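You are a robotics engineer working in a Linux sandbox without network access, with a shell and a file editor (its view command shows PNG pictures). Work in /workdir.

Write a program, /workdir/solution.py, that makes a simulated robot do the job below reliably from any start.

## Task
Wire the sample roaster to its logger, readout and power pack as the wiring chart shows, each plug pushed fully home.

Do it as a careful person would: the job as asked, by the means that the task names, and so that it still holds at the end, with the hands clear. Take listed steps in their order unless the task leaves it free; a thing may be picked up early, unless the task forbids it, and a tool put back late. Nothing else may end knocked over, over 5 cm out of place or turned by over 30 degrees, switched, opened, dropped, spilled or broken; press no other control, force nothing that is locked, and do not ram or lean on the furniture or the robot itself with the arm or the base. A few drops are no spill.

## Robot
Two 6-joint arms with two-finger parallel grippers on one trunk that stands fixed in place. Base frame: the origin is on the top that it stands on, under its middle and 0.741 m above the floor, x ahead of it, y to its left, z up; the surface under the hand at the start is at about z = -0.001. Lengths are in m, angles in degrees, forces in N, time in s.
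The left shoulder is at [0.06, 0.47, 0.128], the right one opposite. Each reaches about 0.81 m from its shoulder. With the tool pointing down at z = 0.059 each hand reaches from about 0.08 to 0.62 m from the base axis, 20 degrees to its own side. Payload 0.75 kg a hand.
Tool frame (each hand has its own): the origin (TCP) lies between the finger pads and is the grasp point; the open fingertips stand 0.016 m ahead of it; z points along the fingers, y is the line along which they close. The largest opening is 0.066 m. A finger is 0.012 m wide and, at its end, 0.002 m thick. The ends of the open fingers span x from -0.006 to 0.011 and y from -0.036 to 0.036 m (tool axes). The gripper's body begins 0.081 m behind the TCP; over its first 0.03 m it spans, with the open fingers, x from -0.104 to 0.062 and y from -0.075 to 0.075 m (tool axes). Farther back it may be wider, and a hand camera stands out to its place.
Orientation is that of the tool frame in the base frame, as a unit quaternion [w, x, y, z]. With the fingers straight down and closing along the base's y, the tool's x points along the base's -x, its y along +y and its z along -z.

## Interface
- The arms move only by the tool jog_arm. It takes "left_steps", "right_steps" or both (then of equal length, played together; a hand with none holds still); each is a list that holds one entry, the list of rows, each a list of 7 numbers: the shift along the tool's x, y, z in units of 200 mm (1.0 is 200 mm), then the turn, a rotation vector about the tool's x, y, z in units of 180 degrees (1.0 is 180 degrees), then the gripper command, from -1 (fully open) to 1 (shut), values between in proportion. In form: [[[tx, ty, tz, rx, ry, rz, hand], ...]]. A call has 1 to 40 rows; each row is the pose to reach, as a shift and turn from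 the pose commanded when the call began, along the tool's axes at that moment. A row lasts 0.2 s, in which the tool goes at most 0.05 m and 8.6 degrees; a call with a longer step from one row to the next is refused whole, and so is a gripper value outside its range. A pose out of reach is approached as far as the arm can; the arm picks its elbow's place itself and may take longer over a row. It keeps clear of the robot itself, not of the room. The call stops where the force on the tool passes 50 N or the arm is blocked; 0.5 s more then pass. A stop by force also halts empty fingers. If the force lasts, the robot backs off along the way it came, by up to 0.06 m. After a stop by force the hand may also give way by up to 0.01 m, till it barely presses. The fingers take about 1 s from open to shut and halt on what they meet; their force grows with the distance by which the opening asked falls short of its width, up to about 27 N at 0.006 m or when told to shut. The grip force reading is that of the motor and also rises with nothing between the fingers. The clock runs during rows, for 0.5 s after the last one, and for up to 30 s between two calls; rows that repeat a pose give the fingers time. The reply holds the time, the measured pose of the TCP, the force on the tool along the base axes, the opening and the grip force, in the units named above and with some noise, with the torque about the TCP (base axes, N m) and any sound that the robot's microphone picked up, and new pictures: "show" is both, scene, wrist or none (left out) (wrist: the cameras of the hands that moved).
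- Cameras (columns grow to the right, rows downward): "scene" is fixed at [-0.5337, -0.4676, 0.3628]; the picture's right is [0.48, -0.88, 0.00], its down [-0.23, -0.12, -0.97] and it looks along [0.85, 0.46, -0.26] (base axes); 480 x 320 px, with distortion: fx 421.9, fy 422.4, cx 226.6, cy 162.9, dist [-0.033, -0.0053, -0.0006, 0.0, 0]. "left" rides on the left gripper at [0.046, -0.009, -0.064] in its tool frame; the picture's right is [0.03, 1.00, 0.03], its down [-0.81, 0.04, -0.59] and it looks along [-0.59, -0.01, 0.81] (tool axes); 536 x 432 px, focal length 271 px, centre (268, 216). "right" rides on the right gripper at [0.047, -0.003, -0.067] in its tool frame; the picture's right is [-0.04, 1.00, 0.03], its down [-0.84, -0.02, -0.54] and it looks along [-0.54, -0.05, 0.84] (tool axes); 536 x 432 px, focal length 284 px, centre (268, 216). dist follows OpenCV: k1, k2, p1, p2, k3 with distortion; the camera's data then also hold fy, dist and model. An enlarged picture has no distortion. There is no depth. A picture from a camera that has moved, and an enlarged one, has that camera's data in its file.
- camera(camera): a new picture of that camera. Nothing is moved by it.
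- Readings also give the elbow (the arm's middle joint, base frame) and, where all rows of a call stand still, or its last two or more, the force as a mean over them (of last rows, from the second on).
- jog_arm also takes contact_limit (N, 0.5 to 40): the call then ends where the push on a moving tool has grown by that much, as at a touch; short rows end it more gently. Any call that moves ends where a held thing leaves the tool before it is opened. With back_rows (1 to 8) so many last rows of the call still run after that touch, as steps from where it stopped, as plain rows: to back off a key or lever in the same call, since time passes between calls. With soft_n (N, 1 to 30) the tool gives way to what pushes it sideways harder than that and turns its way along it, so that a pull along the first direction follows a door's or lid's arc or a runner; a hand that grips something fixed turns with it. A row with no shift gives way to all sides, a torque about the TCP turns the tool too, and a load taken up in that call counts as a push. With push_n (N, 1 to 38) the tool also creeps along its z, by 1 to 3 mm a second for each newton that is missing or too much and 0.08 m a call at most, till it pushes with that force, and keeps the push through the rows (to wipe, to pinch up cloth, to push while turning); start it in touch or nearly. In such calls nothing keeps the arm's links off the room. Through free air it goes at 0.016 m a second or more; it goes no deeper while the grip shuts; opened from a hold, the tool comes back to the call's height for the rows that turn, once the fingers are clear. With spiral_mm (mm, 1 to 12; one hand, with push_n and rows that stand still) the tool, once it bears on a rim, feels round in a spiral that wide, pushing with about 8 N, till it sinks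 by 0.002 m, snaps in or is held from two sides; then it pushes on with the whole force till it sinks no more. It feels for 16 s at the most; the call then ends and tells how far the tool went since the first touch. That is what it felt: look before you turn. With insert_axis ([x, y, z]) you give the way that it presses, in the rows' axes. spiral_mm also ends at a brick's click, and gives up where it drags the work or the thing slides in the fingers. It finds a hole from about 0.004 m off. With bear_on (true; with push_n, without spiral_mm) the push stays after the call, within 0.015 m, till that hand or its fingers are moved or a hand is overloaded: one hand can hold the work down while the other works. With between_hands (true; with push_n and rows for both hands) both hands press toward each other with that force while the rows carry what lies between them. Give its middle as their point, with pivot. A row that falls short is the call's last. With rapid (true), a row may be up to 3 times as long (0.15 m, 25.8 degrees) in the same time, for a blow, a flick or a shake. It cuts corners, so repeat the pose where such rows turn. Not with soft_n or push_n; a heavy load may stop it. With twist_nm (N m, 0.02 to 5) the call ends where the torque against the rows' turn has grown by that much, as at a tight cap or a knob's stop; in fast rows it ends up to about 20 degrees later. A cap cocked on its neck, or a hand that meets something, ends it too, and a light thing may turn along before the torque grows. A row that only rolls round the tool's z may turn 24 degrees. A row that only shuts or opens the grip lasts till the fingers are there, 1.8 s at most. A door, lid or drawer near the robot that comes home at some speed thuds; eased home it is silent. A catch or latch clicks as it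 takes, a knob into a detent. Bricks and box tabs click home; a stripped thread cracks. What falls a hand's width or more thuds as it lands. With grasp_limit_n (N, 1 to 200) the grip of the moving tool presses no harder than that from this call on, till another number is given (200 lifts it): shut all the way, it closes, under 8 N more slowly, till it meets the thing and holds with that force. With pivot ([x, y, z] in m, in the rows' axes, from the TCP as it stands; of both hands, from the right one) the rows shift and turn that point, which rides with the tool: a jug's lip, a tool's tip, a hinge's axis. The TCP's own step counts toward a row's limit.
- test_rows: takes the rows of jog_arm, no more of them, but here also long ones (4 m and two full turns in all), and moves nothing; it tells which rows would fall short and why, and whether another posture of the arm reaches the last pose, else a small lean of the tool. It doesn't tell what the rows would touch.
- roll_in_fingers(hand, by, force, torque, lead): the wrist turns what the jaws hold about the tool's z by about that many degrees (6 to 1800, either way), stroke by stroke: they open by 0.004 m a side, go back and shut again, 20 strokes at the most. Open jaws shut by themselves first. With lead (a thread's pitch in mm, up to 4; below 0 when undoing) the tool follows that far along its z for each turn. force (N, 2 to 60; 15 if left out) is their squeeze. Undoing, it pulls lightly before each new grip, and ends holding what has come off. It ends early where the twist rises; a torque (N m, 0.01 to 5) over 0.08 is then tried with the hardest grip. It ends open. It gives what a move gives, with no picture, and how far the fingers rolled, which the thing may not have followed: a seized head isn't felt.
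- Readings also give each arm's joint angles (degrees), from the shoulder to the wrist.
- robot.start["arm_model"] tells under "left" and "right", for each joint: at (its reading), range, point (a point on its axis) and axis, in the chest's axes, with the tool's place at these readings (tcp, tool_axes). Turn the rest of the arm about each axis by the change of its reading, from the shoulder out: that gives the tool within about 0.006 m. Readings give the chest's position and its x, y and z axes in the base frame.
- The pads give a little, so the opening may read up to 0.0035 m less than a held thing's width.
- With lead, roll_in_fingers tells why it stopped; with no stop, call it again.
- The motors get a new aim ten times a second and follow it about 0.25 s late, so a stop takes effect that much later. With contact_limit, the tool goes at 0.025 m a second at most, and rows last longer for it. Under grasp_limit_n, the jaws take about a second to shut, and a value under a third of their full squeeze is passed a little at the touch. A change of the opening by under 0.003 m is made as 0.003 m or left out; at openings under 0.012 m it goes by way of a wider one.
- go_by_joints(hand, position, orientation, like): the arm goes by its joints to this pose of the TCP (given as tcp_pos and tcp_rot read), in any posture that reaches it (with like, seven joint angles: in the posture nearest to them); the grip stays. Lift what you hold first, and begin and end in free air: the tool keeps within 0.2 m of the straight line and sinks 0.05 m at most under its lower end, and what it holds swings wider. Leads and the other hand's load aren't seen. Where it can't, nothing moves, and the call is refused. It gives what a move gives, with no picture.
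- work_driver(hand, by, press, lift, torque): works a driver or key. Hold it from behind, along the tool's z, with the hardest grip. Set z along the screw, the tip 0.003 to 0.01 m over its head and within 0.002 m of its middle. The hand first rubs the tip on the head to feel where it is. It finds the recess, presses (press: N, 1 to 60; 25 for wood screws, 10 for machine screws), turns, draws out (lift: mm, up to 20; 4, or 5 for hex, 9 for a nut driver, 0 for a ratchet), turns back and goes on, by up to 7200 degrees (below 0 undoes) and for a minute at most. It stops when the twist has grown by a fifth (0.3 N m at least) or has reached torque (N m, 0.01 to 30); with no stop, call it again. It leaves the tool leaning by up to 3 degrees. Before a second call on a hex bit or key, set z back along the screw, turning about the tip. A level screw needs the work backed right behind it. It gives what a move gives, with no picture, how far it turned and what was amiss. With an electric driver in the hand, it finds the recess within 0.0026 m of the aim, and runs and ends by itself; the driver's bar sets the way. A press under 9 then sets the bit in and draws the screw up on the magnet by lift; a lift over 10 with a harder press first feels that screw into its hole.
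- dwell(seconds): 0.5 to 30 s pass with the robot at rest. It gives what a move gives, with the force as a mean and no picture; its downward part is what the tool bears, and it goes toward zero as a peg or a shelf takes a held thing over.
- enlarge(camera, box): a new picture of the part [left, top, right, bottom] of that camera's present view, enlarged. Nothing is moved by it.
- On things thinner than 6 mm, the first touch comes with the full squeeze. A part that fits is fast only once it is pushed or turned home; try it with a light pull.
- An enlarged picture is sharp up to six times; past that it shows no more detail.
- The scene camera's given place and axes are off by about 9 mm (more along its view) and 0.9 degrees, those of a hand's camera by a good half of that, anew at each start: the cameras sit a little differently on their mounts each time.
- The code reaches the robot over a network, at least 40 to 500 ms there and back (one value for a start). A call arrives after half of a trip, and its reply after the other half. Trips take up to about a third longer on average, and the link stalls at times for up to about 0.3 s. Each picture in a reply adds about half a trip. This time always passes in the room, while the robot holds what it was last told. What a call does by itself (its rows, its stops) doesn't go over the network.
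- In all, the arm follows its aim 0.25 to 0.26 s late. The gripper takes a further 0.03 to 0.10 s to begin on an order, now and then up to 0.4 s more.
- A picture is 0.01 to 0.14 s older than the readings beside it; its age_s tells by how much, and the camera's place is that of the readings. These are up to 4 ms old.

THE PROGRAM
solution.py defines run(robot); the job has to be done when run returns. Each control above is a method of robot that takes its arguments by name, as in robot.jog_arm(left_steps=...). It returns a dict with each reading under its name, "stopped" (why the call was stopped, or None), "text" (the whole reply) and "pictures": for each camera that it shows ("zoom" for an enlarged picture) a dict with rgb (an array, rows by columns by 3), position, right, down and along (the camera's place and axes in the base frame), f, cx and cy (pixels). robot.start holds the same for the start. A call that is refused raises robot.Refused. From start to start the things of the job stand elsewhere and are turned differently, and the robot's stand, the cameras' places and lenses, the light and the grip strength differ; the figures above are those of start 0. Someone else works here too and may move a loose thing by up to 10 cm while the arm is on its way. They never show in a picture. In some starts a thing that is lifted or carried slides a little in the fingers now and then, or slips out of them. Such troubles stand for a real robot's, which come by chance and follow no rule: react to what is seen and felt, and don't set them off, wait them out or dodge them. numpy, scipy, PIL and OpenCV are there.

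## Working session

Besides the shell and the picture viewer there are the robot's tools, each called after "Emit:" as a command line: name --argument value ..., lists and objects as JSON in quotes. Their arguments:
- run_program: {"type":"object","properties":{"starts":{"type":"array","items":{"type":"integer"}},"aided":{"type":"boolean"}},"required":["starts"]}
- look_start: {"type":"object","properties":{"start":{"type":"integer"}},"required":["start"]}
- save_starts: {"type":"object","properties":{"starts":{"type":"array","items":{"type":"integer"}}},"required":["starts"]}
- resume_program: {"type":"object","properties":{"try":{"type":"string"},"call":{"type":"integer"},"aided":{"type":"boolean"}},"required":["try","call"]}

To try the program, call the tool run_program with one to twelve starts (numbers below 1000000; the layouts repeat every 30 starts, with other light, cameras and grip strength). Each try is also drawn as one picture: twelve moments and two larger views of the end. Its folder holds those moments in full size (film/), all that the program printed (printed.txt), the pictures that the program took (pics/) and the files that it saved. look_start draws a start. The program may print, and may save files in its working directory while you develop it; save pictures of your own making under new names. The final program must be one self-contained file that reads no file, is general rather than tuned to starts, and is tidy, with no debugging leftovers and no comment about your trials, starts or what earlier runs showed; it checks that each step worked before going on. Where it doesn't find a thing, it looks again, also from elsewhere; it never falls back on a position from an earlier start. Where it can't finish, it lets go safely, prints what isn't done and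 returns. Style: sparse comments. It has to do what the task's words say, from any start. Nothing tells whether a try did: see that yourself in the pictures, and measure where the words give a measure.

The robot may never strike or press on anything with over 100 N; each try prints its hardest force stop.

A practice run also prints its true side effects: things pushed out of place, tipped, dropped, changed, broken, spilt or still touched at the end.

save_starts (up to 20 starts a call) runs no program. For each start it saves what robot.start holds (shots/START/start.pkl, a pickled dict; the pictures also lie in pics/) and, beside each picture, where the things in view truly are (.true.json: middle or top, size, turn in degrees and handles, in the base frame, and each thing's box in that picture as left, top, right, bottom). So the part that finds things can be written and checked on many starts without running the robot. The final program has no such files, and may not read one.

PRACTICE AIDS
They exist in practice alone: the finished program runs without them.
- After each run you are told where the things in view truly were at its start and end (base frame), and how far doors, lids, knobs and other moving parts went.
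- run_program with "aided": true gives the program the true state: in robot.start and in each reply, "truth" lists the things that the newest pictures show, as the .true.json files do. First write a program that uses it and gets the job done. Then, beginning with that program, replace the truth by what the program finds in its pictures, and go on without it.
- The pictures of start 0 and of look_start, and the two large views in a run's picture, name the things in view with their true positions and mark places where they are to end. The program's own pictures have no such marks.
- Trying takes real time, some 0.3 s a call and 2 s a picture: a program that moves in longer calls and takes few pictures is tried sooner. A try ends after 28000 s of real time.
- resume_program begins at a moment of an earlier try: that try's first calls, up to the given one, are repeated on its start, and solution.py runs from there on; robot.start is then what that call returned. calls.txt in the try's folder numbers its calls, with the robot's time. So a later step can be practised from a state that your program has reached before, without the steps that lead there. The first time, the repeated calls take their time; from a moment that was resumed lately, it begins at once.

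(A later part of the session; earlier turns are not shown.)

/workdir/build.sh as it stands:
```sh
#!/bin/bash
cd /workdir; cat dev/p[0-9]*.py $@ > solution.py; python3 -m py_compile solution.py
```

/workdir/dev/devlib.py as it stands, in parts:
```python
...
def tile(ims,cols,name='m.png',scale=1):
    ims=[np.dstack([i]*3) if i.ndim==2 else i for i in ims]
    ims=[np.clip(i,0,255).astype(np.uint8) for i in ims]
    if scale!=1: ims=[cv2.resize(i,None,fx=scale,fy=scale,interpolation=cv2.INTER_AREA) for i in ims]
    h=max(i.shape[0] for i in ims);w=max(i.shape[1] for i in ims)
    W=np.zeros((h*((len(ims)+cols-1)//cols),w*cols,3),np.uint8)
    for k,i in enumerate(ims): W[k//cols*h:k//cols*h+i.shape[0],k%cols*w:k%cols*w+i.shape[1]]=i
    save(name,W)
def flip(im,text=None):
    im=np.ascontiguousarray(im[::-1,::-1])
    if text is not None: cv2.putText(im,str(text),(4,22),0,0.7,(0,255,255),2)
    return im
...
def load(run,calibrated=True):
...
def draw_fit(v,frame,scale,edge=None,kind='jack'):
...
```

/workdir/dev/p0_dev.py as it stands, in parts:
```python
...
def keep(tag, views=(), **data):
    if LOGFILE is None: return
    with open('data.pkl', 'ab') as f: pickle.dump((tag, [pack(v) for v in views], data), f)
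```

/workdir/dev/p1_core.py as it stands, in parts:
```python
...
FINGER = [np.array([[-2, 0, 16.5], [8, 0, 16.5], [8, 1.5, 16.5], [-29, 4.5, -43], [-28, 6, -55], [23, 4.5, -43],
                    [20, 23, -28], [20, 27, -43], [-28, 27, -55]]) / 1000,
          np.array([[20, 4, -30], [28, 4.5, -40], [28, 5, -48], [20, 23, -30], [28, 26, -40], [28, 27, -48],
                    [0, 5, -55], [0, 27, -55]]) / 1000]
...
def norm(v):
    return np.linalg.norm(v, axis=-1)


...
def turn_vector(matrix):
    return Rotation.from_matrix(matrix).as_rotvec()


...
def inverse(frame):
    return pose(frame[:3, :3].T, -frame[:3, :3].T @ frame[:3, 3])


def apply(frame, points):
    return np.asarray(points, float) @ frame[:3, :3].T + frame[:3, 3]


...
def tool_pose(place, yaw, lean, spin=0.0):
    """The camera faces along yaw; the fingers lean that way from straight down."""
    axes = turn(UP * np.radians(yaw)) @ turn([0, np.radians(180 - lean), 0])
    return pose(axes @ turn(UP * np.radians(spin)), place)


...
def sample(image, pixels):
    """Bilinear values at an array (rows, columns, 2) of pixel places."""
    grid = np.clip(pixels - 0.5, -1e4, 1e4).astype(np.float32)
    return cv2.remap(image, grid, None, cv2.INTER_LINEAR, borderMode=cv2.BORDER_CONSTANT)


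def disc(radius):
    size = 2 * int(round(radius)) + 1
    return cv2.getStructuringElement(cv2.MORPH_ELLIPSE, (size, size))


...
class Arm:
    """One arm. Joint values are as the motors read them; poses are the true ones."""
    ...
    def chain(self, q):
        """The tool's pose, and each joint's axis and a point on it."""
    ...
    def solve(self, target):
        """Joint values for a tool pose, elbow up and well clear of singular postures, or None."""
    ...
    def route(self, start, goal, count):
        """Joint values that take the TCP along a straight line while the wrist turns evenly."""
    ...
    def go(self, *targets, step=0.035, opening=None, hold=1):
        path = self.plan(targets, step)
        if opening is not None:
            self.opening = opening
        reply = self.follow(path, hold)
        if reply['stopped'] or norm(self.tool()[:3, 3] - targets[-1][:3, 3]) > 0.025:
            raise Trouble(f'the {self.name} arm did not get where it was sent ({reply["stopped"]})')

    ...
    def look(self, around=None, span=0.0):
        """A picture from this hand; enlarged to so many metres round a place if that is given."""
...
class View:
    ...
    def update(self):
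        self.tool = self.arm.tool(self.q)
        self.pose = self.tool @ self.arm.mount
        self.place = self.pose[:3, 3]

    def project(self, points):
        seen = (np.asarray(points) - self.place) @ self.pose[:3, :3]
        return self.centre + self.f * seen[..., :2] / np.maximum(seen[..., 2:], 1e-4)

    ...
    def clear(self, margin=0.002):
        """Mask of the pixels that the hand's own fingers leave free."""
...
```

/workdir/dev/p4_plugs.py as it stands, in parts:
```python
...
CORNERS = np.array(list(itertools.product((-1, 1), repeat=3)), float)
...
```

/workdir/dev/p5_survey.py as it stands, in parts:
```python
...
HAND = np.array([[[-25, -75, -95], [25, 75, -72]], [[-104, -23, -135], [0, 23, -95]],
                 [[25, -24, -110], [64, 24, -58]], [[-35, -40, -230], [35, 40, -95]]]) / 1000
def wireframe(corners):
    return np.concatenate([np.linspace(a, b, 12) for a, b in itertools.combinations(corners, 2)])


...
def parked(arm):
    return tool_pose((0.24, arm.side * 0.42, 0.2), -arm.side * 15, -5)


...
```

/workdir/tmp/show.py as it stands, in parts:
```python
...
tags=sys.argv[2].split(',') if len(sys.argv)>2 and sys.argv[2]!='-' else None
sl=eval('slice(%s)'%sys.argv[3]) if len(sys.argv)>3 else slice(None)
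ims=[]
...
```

View /workdir/tmp/m.png

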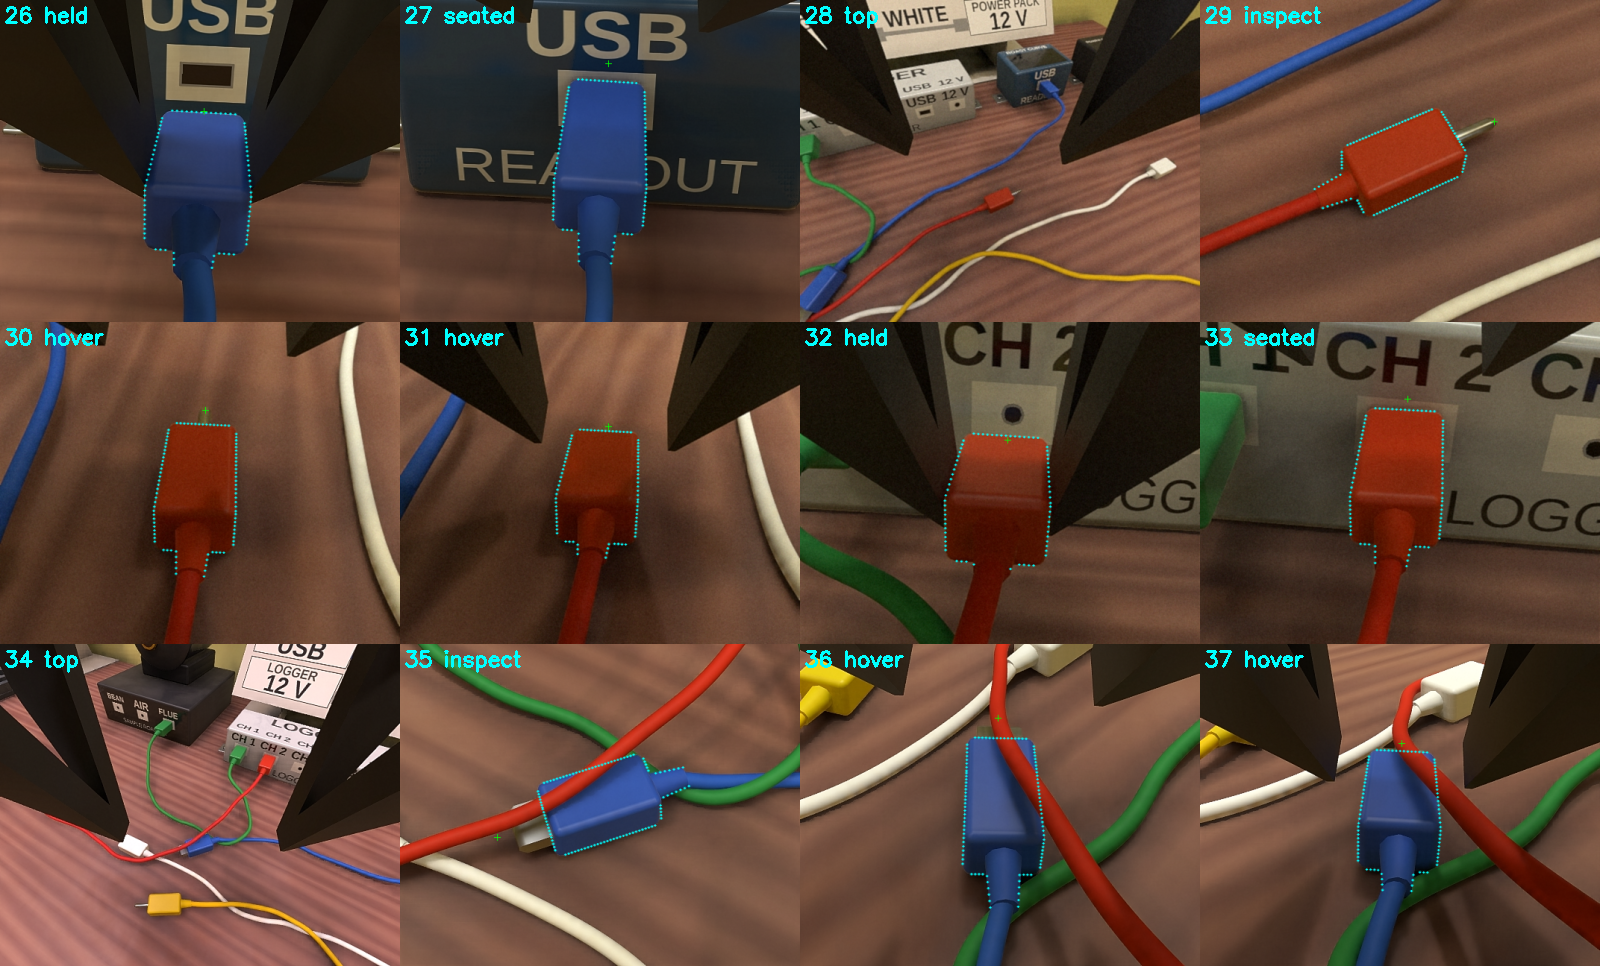

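View /workdir/runs/014_start123/film.png

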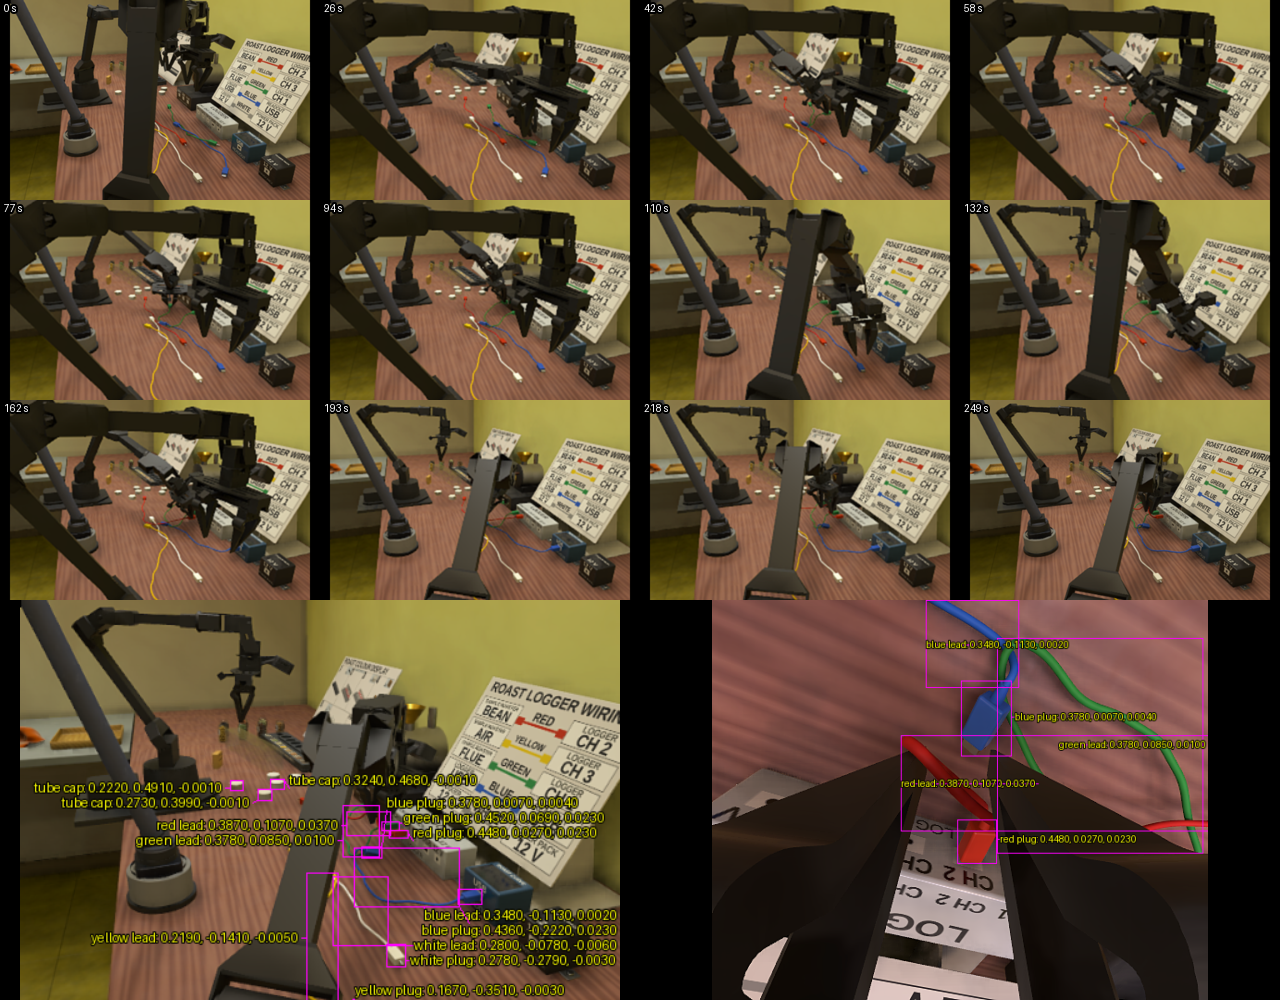

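```bash
cd /workdir && for s in 120 124 125 128 121; do echo "#### $s"; grep -v "stops so far: [0-9]*\(, the hardest at [0-9]* N\)\?'\]" runs/014_start$s/log.txt | grep -B6 -E "seemed|alone|get down|is none" | grep -E "inspect|grip|hover|shut|!!|settle" | cut -c8-130 | tr -s ' ' | tr '\n' ';' | sed 's/;inspect/\ninspect/g' | sed 's/!! trouble the/!!/g' | cut -c1-330; echo; done
cat > tmp/bad.py <<'EOF'
exec(open('/workdir/dev/devlib.py').read())
# hover/inspect views that were not followed by a held view
out=[]
for run in sorted(glob.glob(sys.argv[1])):
    arms,R=load(run)
    for k,(t,vs,d) in enumerate(R[:-1]):
        if t=='hover' and R[k+1][0] not in('hover','held'):
            v=vs[0]; out.append(flip(cv2.resize(draw_fit(v,d['plug'],d['scale']),(268,216),interpolation=cv2.INTER_AREA),f'{run[-3:]} {k}'))
tile(out,6)
EOF
python3 tmp/bad.py 'runs/014*'
```

```text
#### 120
inspect blue [ 0.1996 -0.3308 0.0042] -108 [0.99 0.74 0.74 0.64] d -0.095;grip 0.01 ('right', 30, 0, 0); hover [-0.6 0.9 0. ] [-0.02 0.01 1. ] 1.014 0.96 z 6.3;!! blue plug does not lie as it seemed to
inspect white [ 0.3304 -0.1293 0.0039] -42 [0.58 0.46 0.44 0.32] d -0.022;grip inf None;!! trouble no hand can get at the white plug
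inspect white [ 0.3283 -0.1325 0.0042] -31 [0.39 0.34 0.36 0.33] d -0.023;!! trouble what looked like a white plug is none;

#### 124
grip 1.56 ('right', 0, 0, 1); hover [ 0.8 -0.3 4.1] [-0.22 0.88 0.43] 0.991 0.64 z 12.3; hover [-0.5 -0.6 1.9] [-0.27 0.88 0.4 ] 0.991 0.6 z 14.2; settle 1 0.7; settle 3 1.0; shut 1.0 -12.2;!! fingers do not hold the white plug alone;!! right hand has no clear way
inspect white [0.1965 0.0128 0.0027] 101 [0.67 0.77 0.47 0.68] d -0.206;grip 0.08 ('right', 30, 0, 0); hover [ 0.3 -4.7 -1.1] [0.06 0.99 0.08] 0.991 0.46 z 6.8;!! white plug does not lie as it seemed to;grip 0.53 ('right', 40, 0.003, 0); hover [ 1.1 -2.9 0.2] [-0.14 0.93 -0.33] 0.991 0.64 z 8.8; hover [ 0. 0.3 -1.3] [-0.07 0.93 

#### 125
 hover [ 0.2 0.1 -0.6] [-0.04 -0. 1. ] 1.04 0.81 z 5.2; hover [-0.1 -0.2 -0.2] [-0.04 0. 1. ] 1.04 0.82 z 5.0; settle 0 0.8; settle 1 0.6; shut 0.6 5.0;!! fingers do not hold the red plug alone
inspect red [ 0.2957 -0.1805 0.0016] -80 [0.86 0.78 0.77 0.66] d -0.11;grip 0.24 ('left', 30, 0, 0); hover [-2.3 2.2 1.6] [-0.11 0.41 0.91] 1.041 0.78 z 8.8;!! red plug does not lie as it seemed to
inspect red [ 0.2958 -0.1808 0.0013] -81 [0.73 0.71 0.65 0.56] d -0.11;grip 0.32 ('right', 30, 0.003, 0); hover [-0.1 6.3 6.9] [-0.05 -0.09 0.99] 1.042 0.56 z 13.8; hover [-0.5 3.2 0.2] [-0.03 -0.12 0.99] 1.041 0.47 z 13.9;!! red plug does not lie as it seemed to
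inspect yellow [ 0.2104 0.0395 -0.0003] 37 [1. 0.87 0.79 0.7 ] d -0.234;grip 0.01 ('left', 30, 0, 0); hover [ 3.5 -0.2 -0.9] [-0. -0.01 1. ] 1.04 0.92 z 4.4; hover [ 0.3 0.3 -0.4] [-0. -0. 1.] 1.04 0.96 z 4.0; settle 0 1.1; settle 4 10.0;!! fingers do not get down beside the yellow plug;

#### 128
inspect blue [ 0.3475 -0.3184 0.0074] -134 [0.96 0.74 0.76 0.6 ] d -0.14;grip 0.01 ('right', 30, 0, 0); hover [ 1.3 -1.6 -0.2] [-0.02 0. 1. ] 0.997 0.93 z 5.4;!! blue plug does not lie as it seemed to;!! blue plug does not go in
inspect white [ 0.2211 -0.2949 0.0078] -114 [0.92 0.75 0.7 0.72] d -0.266;grip 0.11 ('right', 20, 0, 0); hover [ 1.9 -0.6 -0.1] [-0.03 -0. 1. ] 1.0 0.99 z 5.9;!! white plug does not lie as it seemed to;!! blue plug does not go in
inspect white [ 0.2214 -0.2946 0.0066] -113 [0.94 0.79 0.72 0.68] d -0.265;grip 0.39 ('right', 30, 0.003, 0); hover [ 1.4 -0.9 1.1] [-0.04 -0. 1. ] 1.0 0.99 z 5.8;!! white plug does not lie as it seemed to;

#### 121
grip 0.01 ('right', 30, 0, 0); hover [ 0.4 -6.7 0.1] [ 0.14 0.95 -0.28] 1.031 0.79 z 7.9; hover [ 0.2 -1.5 0.7] [ 0.22 0.92 -0.31] 1.03 0.51 z 8.6; settle 1 0.5; settle 1 0.7; shut 0.7 3.7;!! fingers do not hold the white plug alone
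inspect white [ 0.221 -0.0275 0.007 ] 100 [0.68 0.76 0.46 0.62] d -0.251;grip 0.49 ('right', 20, 0.003, 0); hover [-0.2 -4.6 2.1] [-0.04 0.97 -0.25] 1.031 0.74 z 10.6; hover [-0.3 2.7 -4.6] [ 0.07 0.92 -0.37] 1.03 0.44 z 5.9;!! white plug does not lie as it seemed to;
```

View /workdir/tmp/m.png

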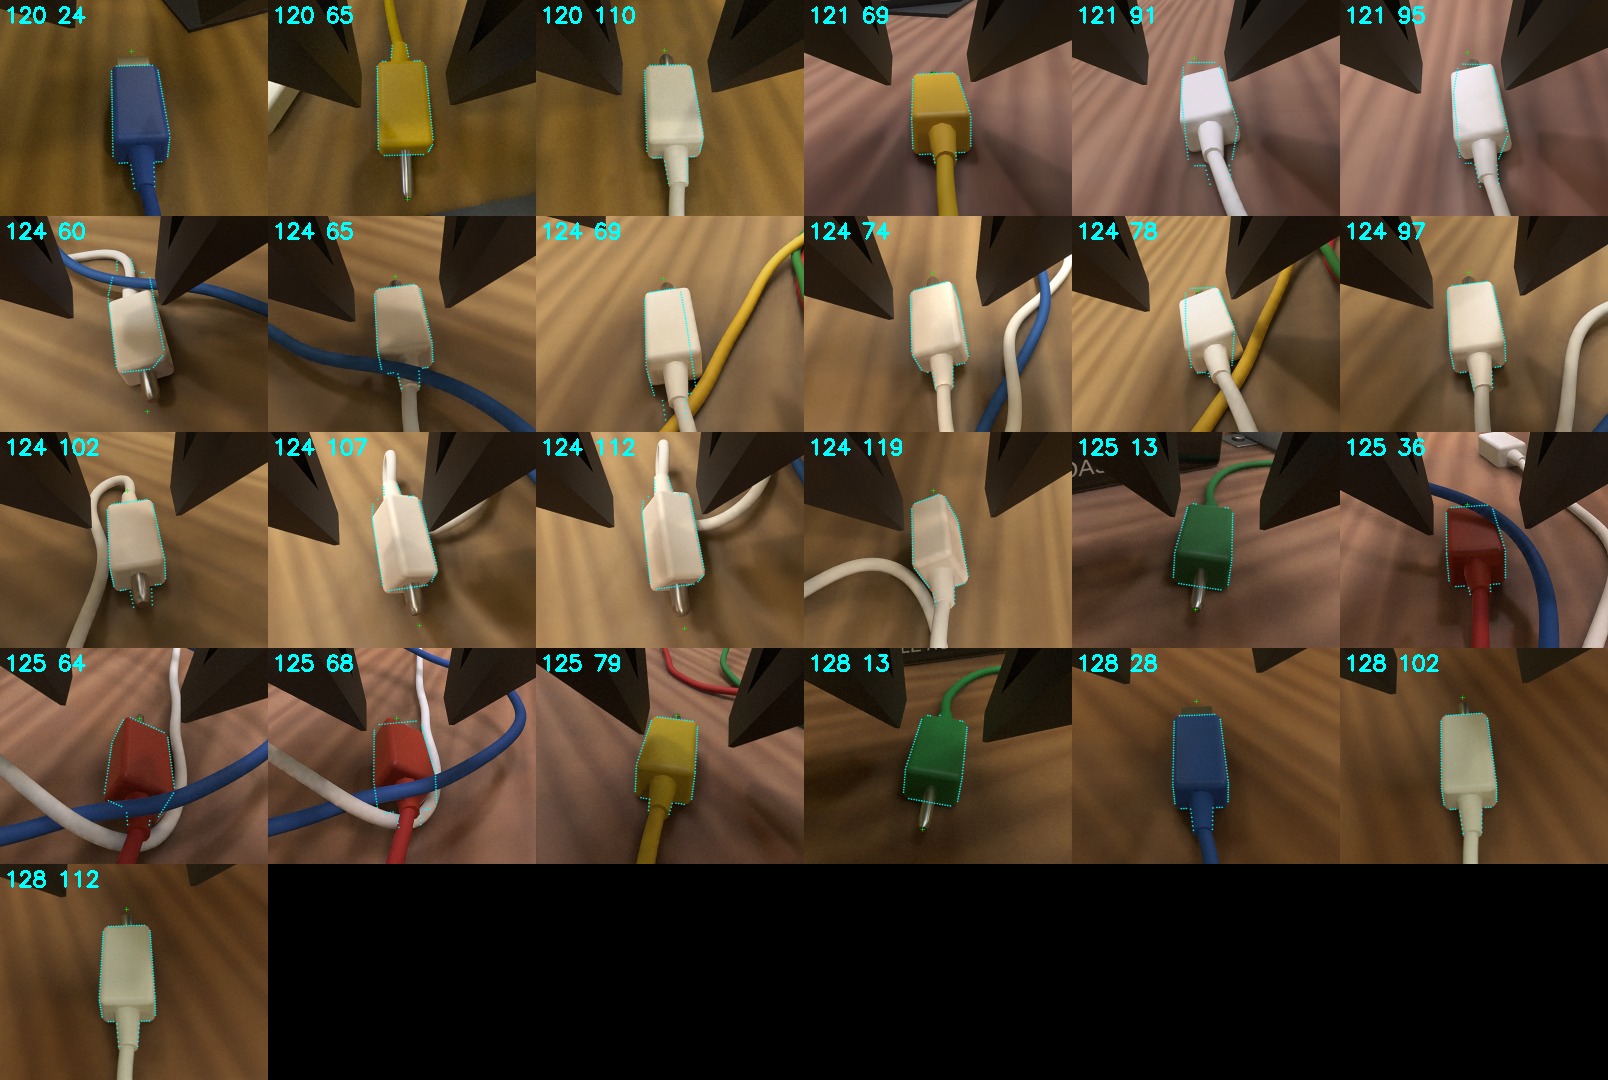

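```bash
cd /workdir && cat > tmp/w.py <<'EOF'
exec(open('/workdir/dev/devlib.py').read())
out=[]
for st,ks in((121,(88,89,90,91)),(124,(58,67,76,77)),(125,(58,59,60))):
    arms,R=load(f'/workdir/runs/014_start{st}')
    for k in ks:
        t,vs,d=R[k]; v=vs[0]
        if 'plug' not in d: continue
        print(st,k,t,d['plug'][:3,3],[x for x in v.truth if 'white plug' in str(x)][:1])
        out.append(flip(draw_fit(v,d['plug'],d['scale']),f'{st} {k} {t}'))
    for k,(t,vs,d) in enumerate(R):
        if st==121 and t=='seated' and 50<k<66: out.append(flip(draw_fit(vs[0],d['plug'],d['scale']),f'{st} {k} {t}'))
tile(out,4,scale=.75)
EOF
python3 tmp/w.py | cut -c1-330
```

```text
121 89 inspect [ 0.2218 -0.0268  0.0063] [{'name': 'white plug', 'centre': [0.226, -0.026, 0.003], 'size': [0.017, 0.013, 0.048], 'yaw': 12.0, 'tilt': 90, 'foot_top_z': [-0.003, 0.01]}]
121 90 hover [ 0.2222 -0.0335  0.0064] [{'name': 'white plug', 'centre': [0.226, -0.026, 0.003], 'size': [0.017, 0.013, 0.048], 'yaw': 12.0, 'tilt': 90, 'foot_top_z': [-0.003, 0.01]}]
121 91 hover [ 0.2224 -0.035   0.0071] [{'name': 'white plug', 'centre': [0.226, -0.026, 0.003], 'size': [0.017, 0.013, 0.048], 'yaw': 12.0, 'tilt': 90, 'foot_top_z': [-0.003, 0.01]}]
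124 58 inspect [ 0.1678 -0.2729  0.003 ] [{'name': 'white plug', 'centre': [0.218, 0.095, 0.002], 'size': [0.016, 0.012, 0.047], 'yaw': 7.0, 'tilt': 86, 'foot_top_z': [-0.006, 0.009]}]
124 76 inspect [0.1959 0.013  0.0033] [{'name': 'white plug', 'centre': [0.194, 0.011, 0.001], 'size': [0.016, 0.012, 0.047], 'yaw': 10.0, 'tilt': 89, 'foot_top_z': [-0.006, 0.007]}]
124 77 hover [0.197  0.0101 0.0035] [{'name': 'white plug', 'centre': [0.194, 0.011, 0.001], 'size': [0.016, 0.012, 0.047], 'yaw': 10.0, 'tilt': 89, 'foot_top_z': [-0.006, 0.007]}]
125 58 hover [ 0.2212 -0.3291 -0.    ] [{'name': 'white plug', 'centre': [0.388, -0.172, 0.026], 'size': [0.017, 0.013, 0.049], 'yaw': -101.0, 'tilt': 90, 'foot_top_z': [0.02, 0.033]}]
125 59 held [ 0.3164 -0.4125  0.0221] [{'name': 'white plug', 'centre': [0.388, -0.172, 0.026], 'size': [0.017, 0.013, 0.049], 'yaw': -101.0, 'tilt': 90, 'foot_top_z': [0.02, 0.033]}]
125 60 seated [ 0.3525 -0.4203  0.0271] [{'name': 'white plug', 'centre': [0.388, -0.172, 0.026], 'size': [0.017, 0.013, 0.049], 'yaw': -101.0, 'tilt': 90, 'foot_top_z': [0.02, 0.033]}]
```

View /workdir/tmp/m.png

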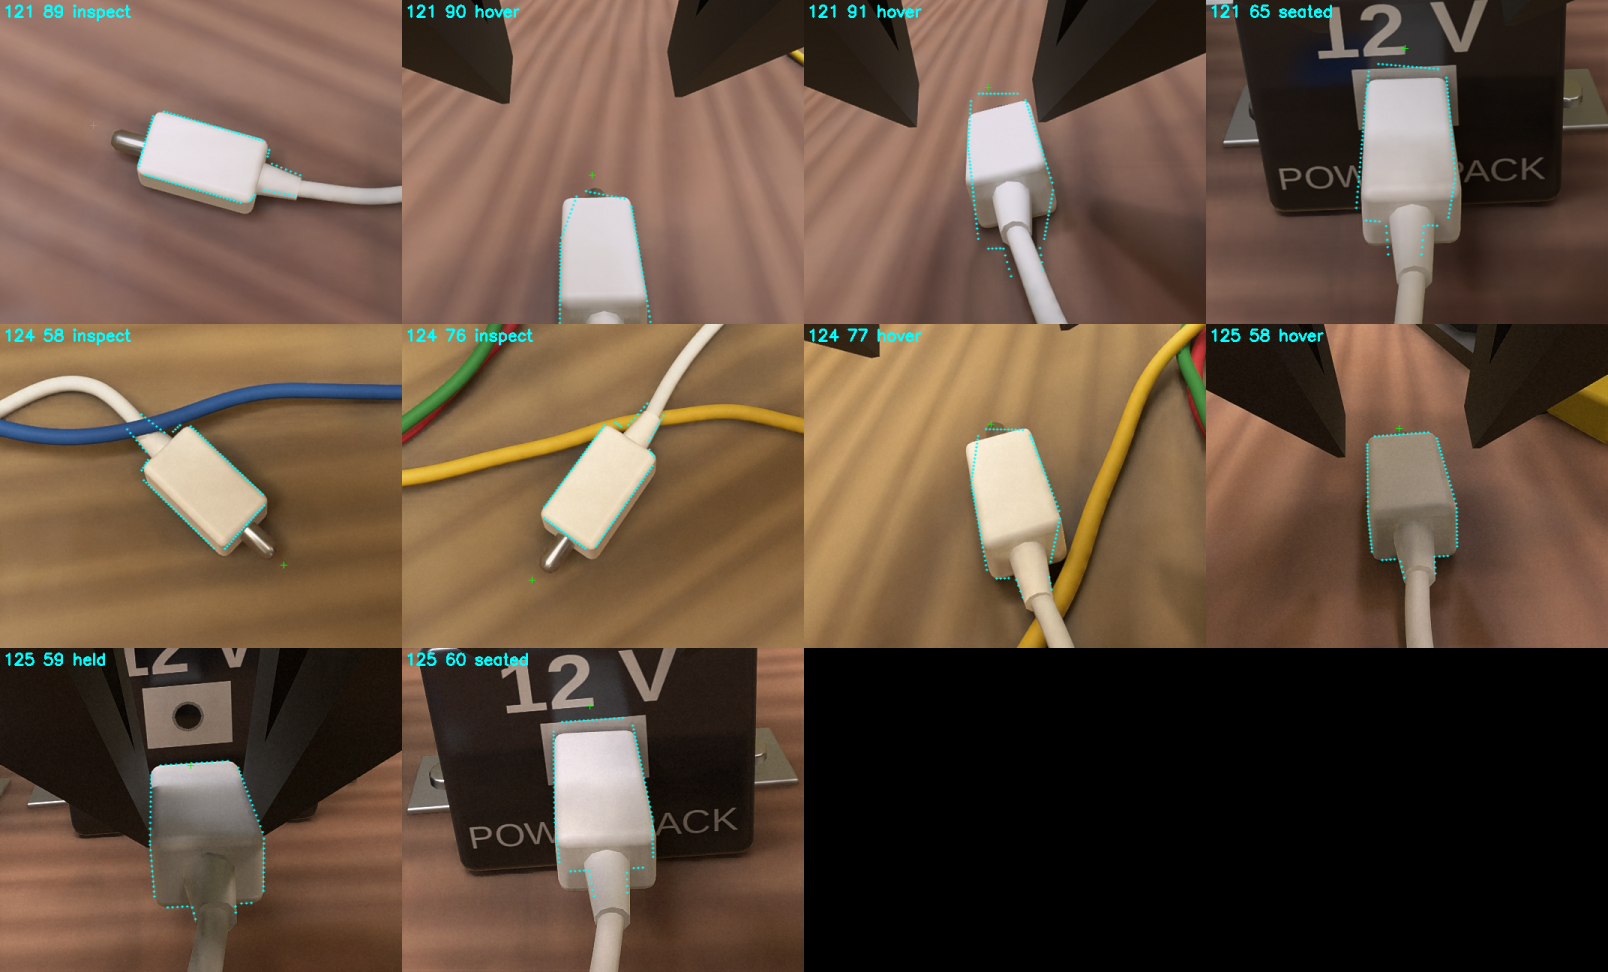

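View /workdir/runs/014_start120/film.png

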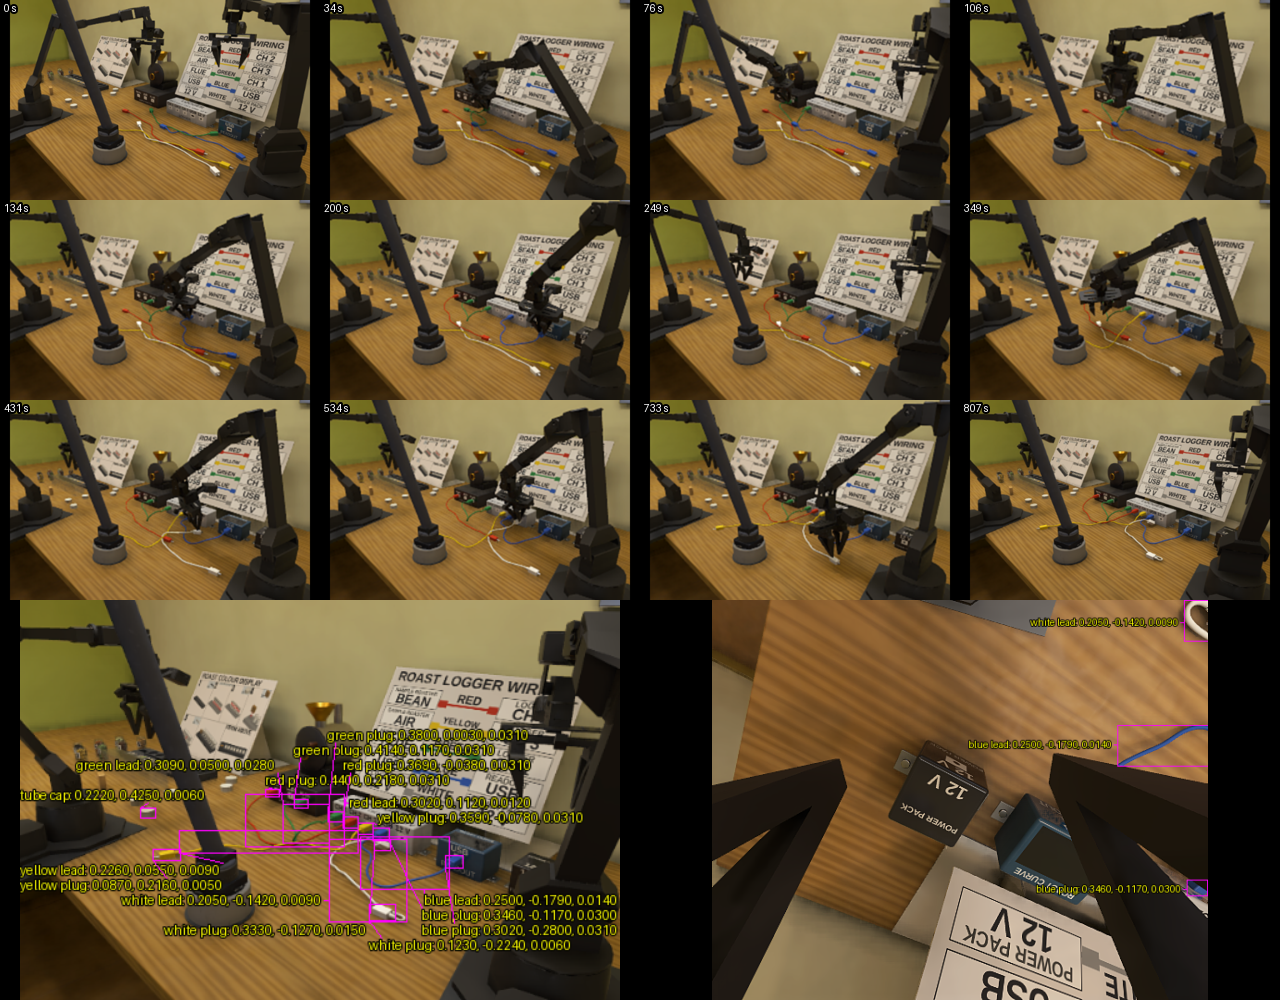

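```bash
cd /workdir
cat > dev/main_m.py <<'EOF'


def run(robot):
    keep('start', start=robot.start)
    arms = [Arm(robot, name) for name in ('left', 'right')]
    for a in arms: a.go(parked(a))
    rng = np.random.default_rng(1)
    rec = []
    for arm in arms:
        vs = []
        for p, yaw, lean in (((0.28, 0.25, 0.15), -120, 60), ((0.3, 0.25, 0.3), -125, 80), ((0.2, 0.27, 0.3), -110, 30)):
            t = tool_pose((p[0], p[1] * arm.side, p[2]), yaw * arm.side, lean)
            if arm.solve(t) is not None:
                arm.go(t); vs.append(arm.look())
        keep('mast', vs)
        arm.go(tool_pose((0.3, 0.1 * arm.side, 0.15), 0, 10))
        n = 0
        while n < 130:
            t = tool_pose((rng.uniform(0.0, 0.27), rng.uniform(-0.2, 0.25) * arm.side, rng.choice([0.02, 0.02, 0.08, 0.18])), rng.uniform(-130, 130), rng.uniform(-15, 40))
            q = arm.solve(t)
            if q is None: continue
            n += 1
            base = inverse(arm.chain(arm.q + arm.lead)[0]); rows = []
            for c in arm.route(arm.q, q, 8):
                s = base @ arm.chain(c)[0]; rows.append(np.r_[s[:3, 3] / 0.2, turn_vector(s[:3, :3]) / np.pi, -1].tolist())
            try: r = robot.test_rows(**{arm.name + '_steps': [rows]})['text']
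            except robot.Refused as e: r = 'refused ' + str(e)
            rec.append((arm.name, q, r))
        arm.go(parked(arm))
    keep('tests', rec=rec)
EOF
./build.sh dev/main_m.py
```

```text
(no output)
```

Emit:
run_program --starts '[125]' --aided true

```text
start 125: the program ran to its end; ended at 87 s after 278 calls; force stops 0; side effects: none; picture: runs/016_start125/film.png
truly, at the start (base frame, m): red lead middle [0.286, 0.011, -0.004]; red plug middle [0.346, 0.228, -0.001], turned -47.0 degrees; red plug middle [0.26, -0.221, -0.001], turned 168.0 degrees; yellow lead middle [0.117, -0.141, -0.005]; yellow plug middle [0.209, 0.04, -0.001], turned -53.0 degrees; yellow plug middle [0.152, -0.358, -0.001], turned -170.0 degrees; green lead middle [0.391, -0.033, -0.004]; green plug middle [0.399, 0.135, -0.001], turned 40.0 degrees; green plug middle [0.355, -0.208, -0.001], turned -163.0 degrees; blue lead middle [0.315, -0.174, -0.005]; blue plug middle [0.35, -0.009, -0.001], turned 0.0 degrees; blue plug middle [0.301, -0.34, -0.001], turned -167.0 degrees; white lead middle [0.281, -0.127, -0.005]; white plug middle [0.312, 0.048, -0.001], turned 23.0 degrees; white plug middle [0.229, -0.295, -0.001], turned -163.0 degrees; wiring chart middle [0.574, -0.172, 0.143], turned -96.0 degrees
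truly, at the end (base frame, m): red lead middle [0.286, 0.011, -0.004]; red plug middle [0.346, 0.228, -0.001], turned -47.0 degrees; red plug middle [0.26, -0.221, -0.001], turned 168.0 degrees; yellow lead middle [0.117, -0.141, -0.005]; yellow plug middle [0.209, 0.04, -0.001], turned -53.0 degrees; yellow plug middle [0.152, -0.358, -0.001], turned -170.0 degrees; green lead middle [0.391, -0.033, -0.004]; green plug middle [0.399, 0.135, -0.001], turned 40.0 degrees; green plug middle [0.355, -0.208, -0.001], turned -163.0 degrees; blue lead middle [0.315, -0.174, -0.005]; blue plug middle [0.35, -0.009, -0.001], turned 0.0 degrees; blue plug middle [0.301, -0.34, -0.001], turned -167.0 degrees; white lead middle [0.281, -0.127, -0.005]; white plug middle [0.312, 0.048, -0.001], turned 23.0 degrees; white plug middle [0.229, -0.295, -0.001], turned -163.0 degrees; tube cap middle [0.236, 0.462, 0.0], turned -114.0 degrees
```

```bash
cd /workdir && cat > tmp/ma.py <<'EOF'
exec(open('/workdir/dev/devlib.py').read())
import collections,re
arms,R=load('/workdir/runs/016_start125')
rec=R[-1][2]['rec']
c=collections.Counter(re.sub(r'[-\d.]+','#',r[2])[:260] for r in rec)
for k,n in c.most_common(6): print(n,k)
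a2,R2=load('/workdir/runs/014_start125')
for a,b in zip(arms,a2): a.offset,a.mount=b.offset,b.mount
ims=[]
for t,vs,d in R:
    for v in vs:
        v.update(); im=v.rgb.copy()
        for x in (-.1,-.05,0,.05):
            for z in np.arange(0,.5,.05): cv2.circle(im,tuple(v.project([x,0,z]).astype(int)),2,(255,0,0) if x==0 else (0,255,255),-1)
        ims.append(flip(im))
tile(ims,3)
EOF
python3 tmp/ma.py
```

```text
218 every row is in reach
8 left hand would fall short: row #, #, # (row #: joint # at its end (# is at the shoulder); short by # m and # degrees; another posture of the arm reaches the last pose)
5 left hand would fall short: row #, # (row #: the arm would meet the robot's body; short by # m and # degrees; no clear posture reaches the last pose from here)
5 right hand would fall short: row # (row #: the arm would meet the robot's body; short by # m and # degrees; no clear posture reaches the last pose from here)
5 right hand would fall short: row #, #, # (row #: joint # at its end (# is at the shoulder); short by # m and # degrees; another posture of the arm reaches the last pose)
4 right hand would fall short: row # (row #: the arm would meet the robot's body; short by # m and # degrees; no clear posture reaches the last pose from here; it does with the tool turned by [#, #, #] degrees about the base axes)
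```

View /workdir/tmp/m.png

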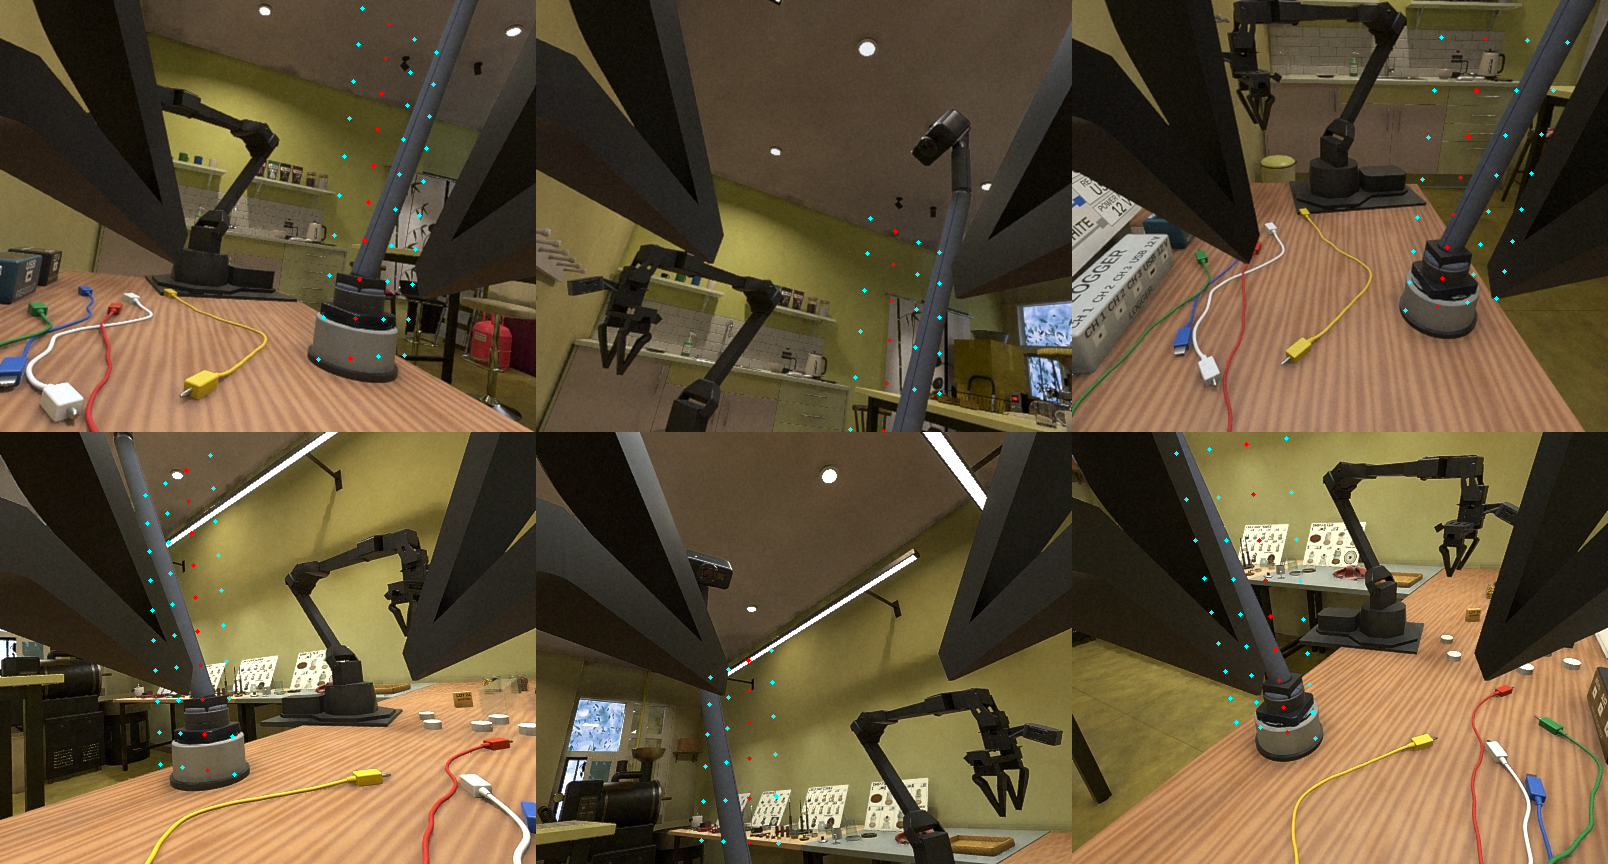

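```bash
cd /workdir && cat > tmp/ma2.py <<'EOF'
exec(open('/workdir/dev/devlib.py').read())
arms,R=load('/workdir/runs/016_start125')
rec=R[-1][2]['rec']
finger=np.concatenate([wireframe(p) for p in FINGER])+[0,.033,0]
body=np.concatenate([finger,finger*[1,-1,1]]+[wireframe(b.mean(0)+CORNERS*(b[1]-b[0])/2) for b in HAND])
def mast(p): return (np.hypot(p[:,0]+0.3*np.maximum(p[:,2]-0.08,0),p[:,1])-np.interp(p[:,2],[0.06,0.12],[0.05,0.02])).min()
out=[]
for n,q,r in rec:
    a=arms[n=='right'];t,ax,pt=a.chain(q)
    h=mast(apply(t,body));f=mast(np.linspace(pt[2],pt[4],20))
    out.append((min(h,f-.04),h,f,'body' if 'body' in r else 'ok' if 'every' in r else r[20:75],np.degrees(q).round()))
out.sort(key=lambda o:o[0])
print(' '.join(f"{o[1]*1000:.0f}/{o[2]*1000:.0f}{o[3][0]}" for o in out if o[0]<.05 or o[3]=='body'))
for o in [o for o in out if o[3] not in('ok','body')][:6]: print(o[3],o[4])
print(np.degrees(arms[1].limits).T, arms[1].points, arms[1].rest[:3,3])
EOF
python3 tmp/ma2.py
```

```text
-22/-14b -49/58b -43/-0b -42/5b -26/0b -39/67  -34/35b 5/7b -32/32b -31/74b -28/39b -19/15b -24/101b -24/61b -23/110b -22/108b -21/20b -19/93b -19/102o -18/98b -17/93b -16/65l -16/42o -16/48o -14/25b -14/101o -14/137b -14/77  -14/91o -12/109b -11/47o -11/95b -10/61o -8/110o -4/147o -2/84o -0/127  1/134  1/126o 1/57o 2/73o 4/61o 4/106b 57/45o 6/139  8/71  11/110o 11/70o 12/56o 13/141o 16/76o 20/133o 21/109o 21/108o 24/72o 24/108o 24/123o 25/117o 29/140o 29/84o 30/114o 35/160o 38/108o 38/183o 40/155o 42/154o 43/142o 43/89o 46/107o 46/139o 48/205o 49/104o 49/195o 49/122l 50/140o
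 short: row 6, 7, 8 (row 6: joint 6 at its end (1 is at [  92.   41.   69.    1.   79. -171.]
l short: row 7, 8 (row 7: joint 6 at its end (1 is at t [  97.   40.   39.   -5.   95. -140.]
 short: row 6, 7, 8 (row 6: joint 6 at its end (1 is at [  93.   38.   61.    2.   88. -165.]
 short: row 6, 7, 8 (row 6: joint 6 at its end (1 is at [  85.   25.   96.   -1.   57. -163.]
 short: row 6, 7, 8 (row 6: joint 6 at its end (1 is at [  87.   16.  113.   -7.   37. -157.]
 short: row 6, 7, 8 (row 6: joint 6 at its end (1 is at [  82.   26.   99.   10.   80. -161.]
[[-175. -104.    2. -175. -105. -175.]
 [ 175.   70.  178.  175.  126.  175.]] [[ 0.0599 -0.47    0.0801]
 [ 0.0599 -0.47    0.1281]
 [ 0.1195 -0.47    0.4281]
 [ 0.1195 -0.47    0.6281]
 [ 0.1194 -0.47    0.7281]
 [ 0.1194 -0.4701  0.8329]] [ 0.1194 -0.47    0.9278]
```

```bash
cd /workdir && cat > tmp/map.py <<'EOF'
exec(open('/workdir/dev/devlib.py').read())
# top mosaics: python3 tmp/map.py RUN slice [RUN slice ...] (slices of the kept top views)
out=[]
for run,sl in zip(sys.argv[1::2],sys.argv[2::2]):
    arms,R=load(run)
    vs=[(k,v[0]) for k,(t,v,d) in enumerate(R) if t=='top'][eval('slice(%s)'%sl)]
    x,y=np.mgrid[0.55:-0.02:-0.00125,0.48:-0.52:-0.00125]
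    g=np.dstack([x,y,np.zeros_like(x)]); im=np.zeros(g.shape,np.uint8)
    for k,v in vs:
        p=v.project(g);a=g-v.place;ok=(sample(cv2.erode(v.clear(),disc(2),borderValue=0),p)>0)&(-a[...,2]>.55*norm(a))
        im[ok]=sample(v.rgb,p)[ok]
    cv2.putText(im,f'{run[-3:]} {vs[0][0]}-{vs[-1][0]}',(4,22),0,0.7,(0,255,255),2); out.append(im)
tile(out,2)
EOF
r=/workdir/runs/014_start; python3 tmp/map.py ${r}121 0,8 ${r}121 -3,None ${r}125 0,8 ${r}125 -3,None ${r}124 0,8 ${r}124 -3,None
```

```text
(no output)
```

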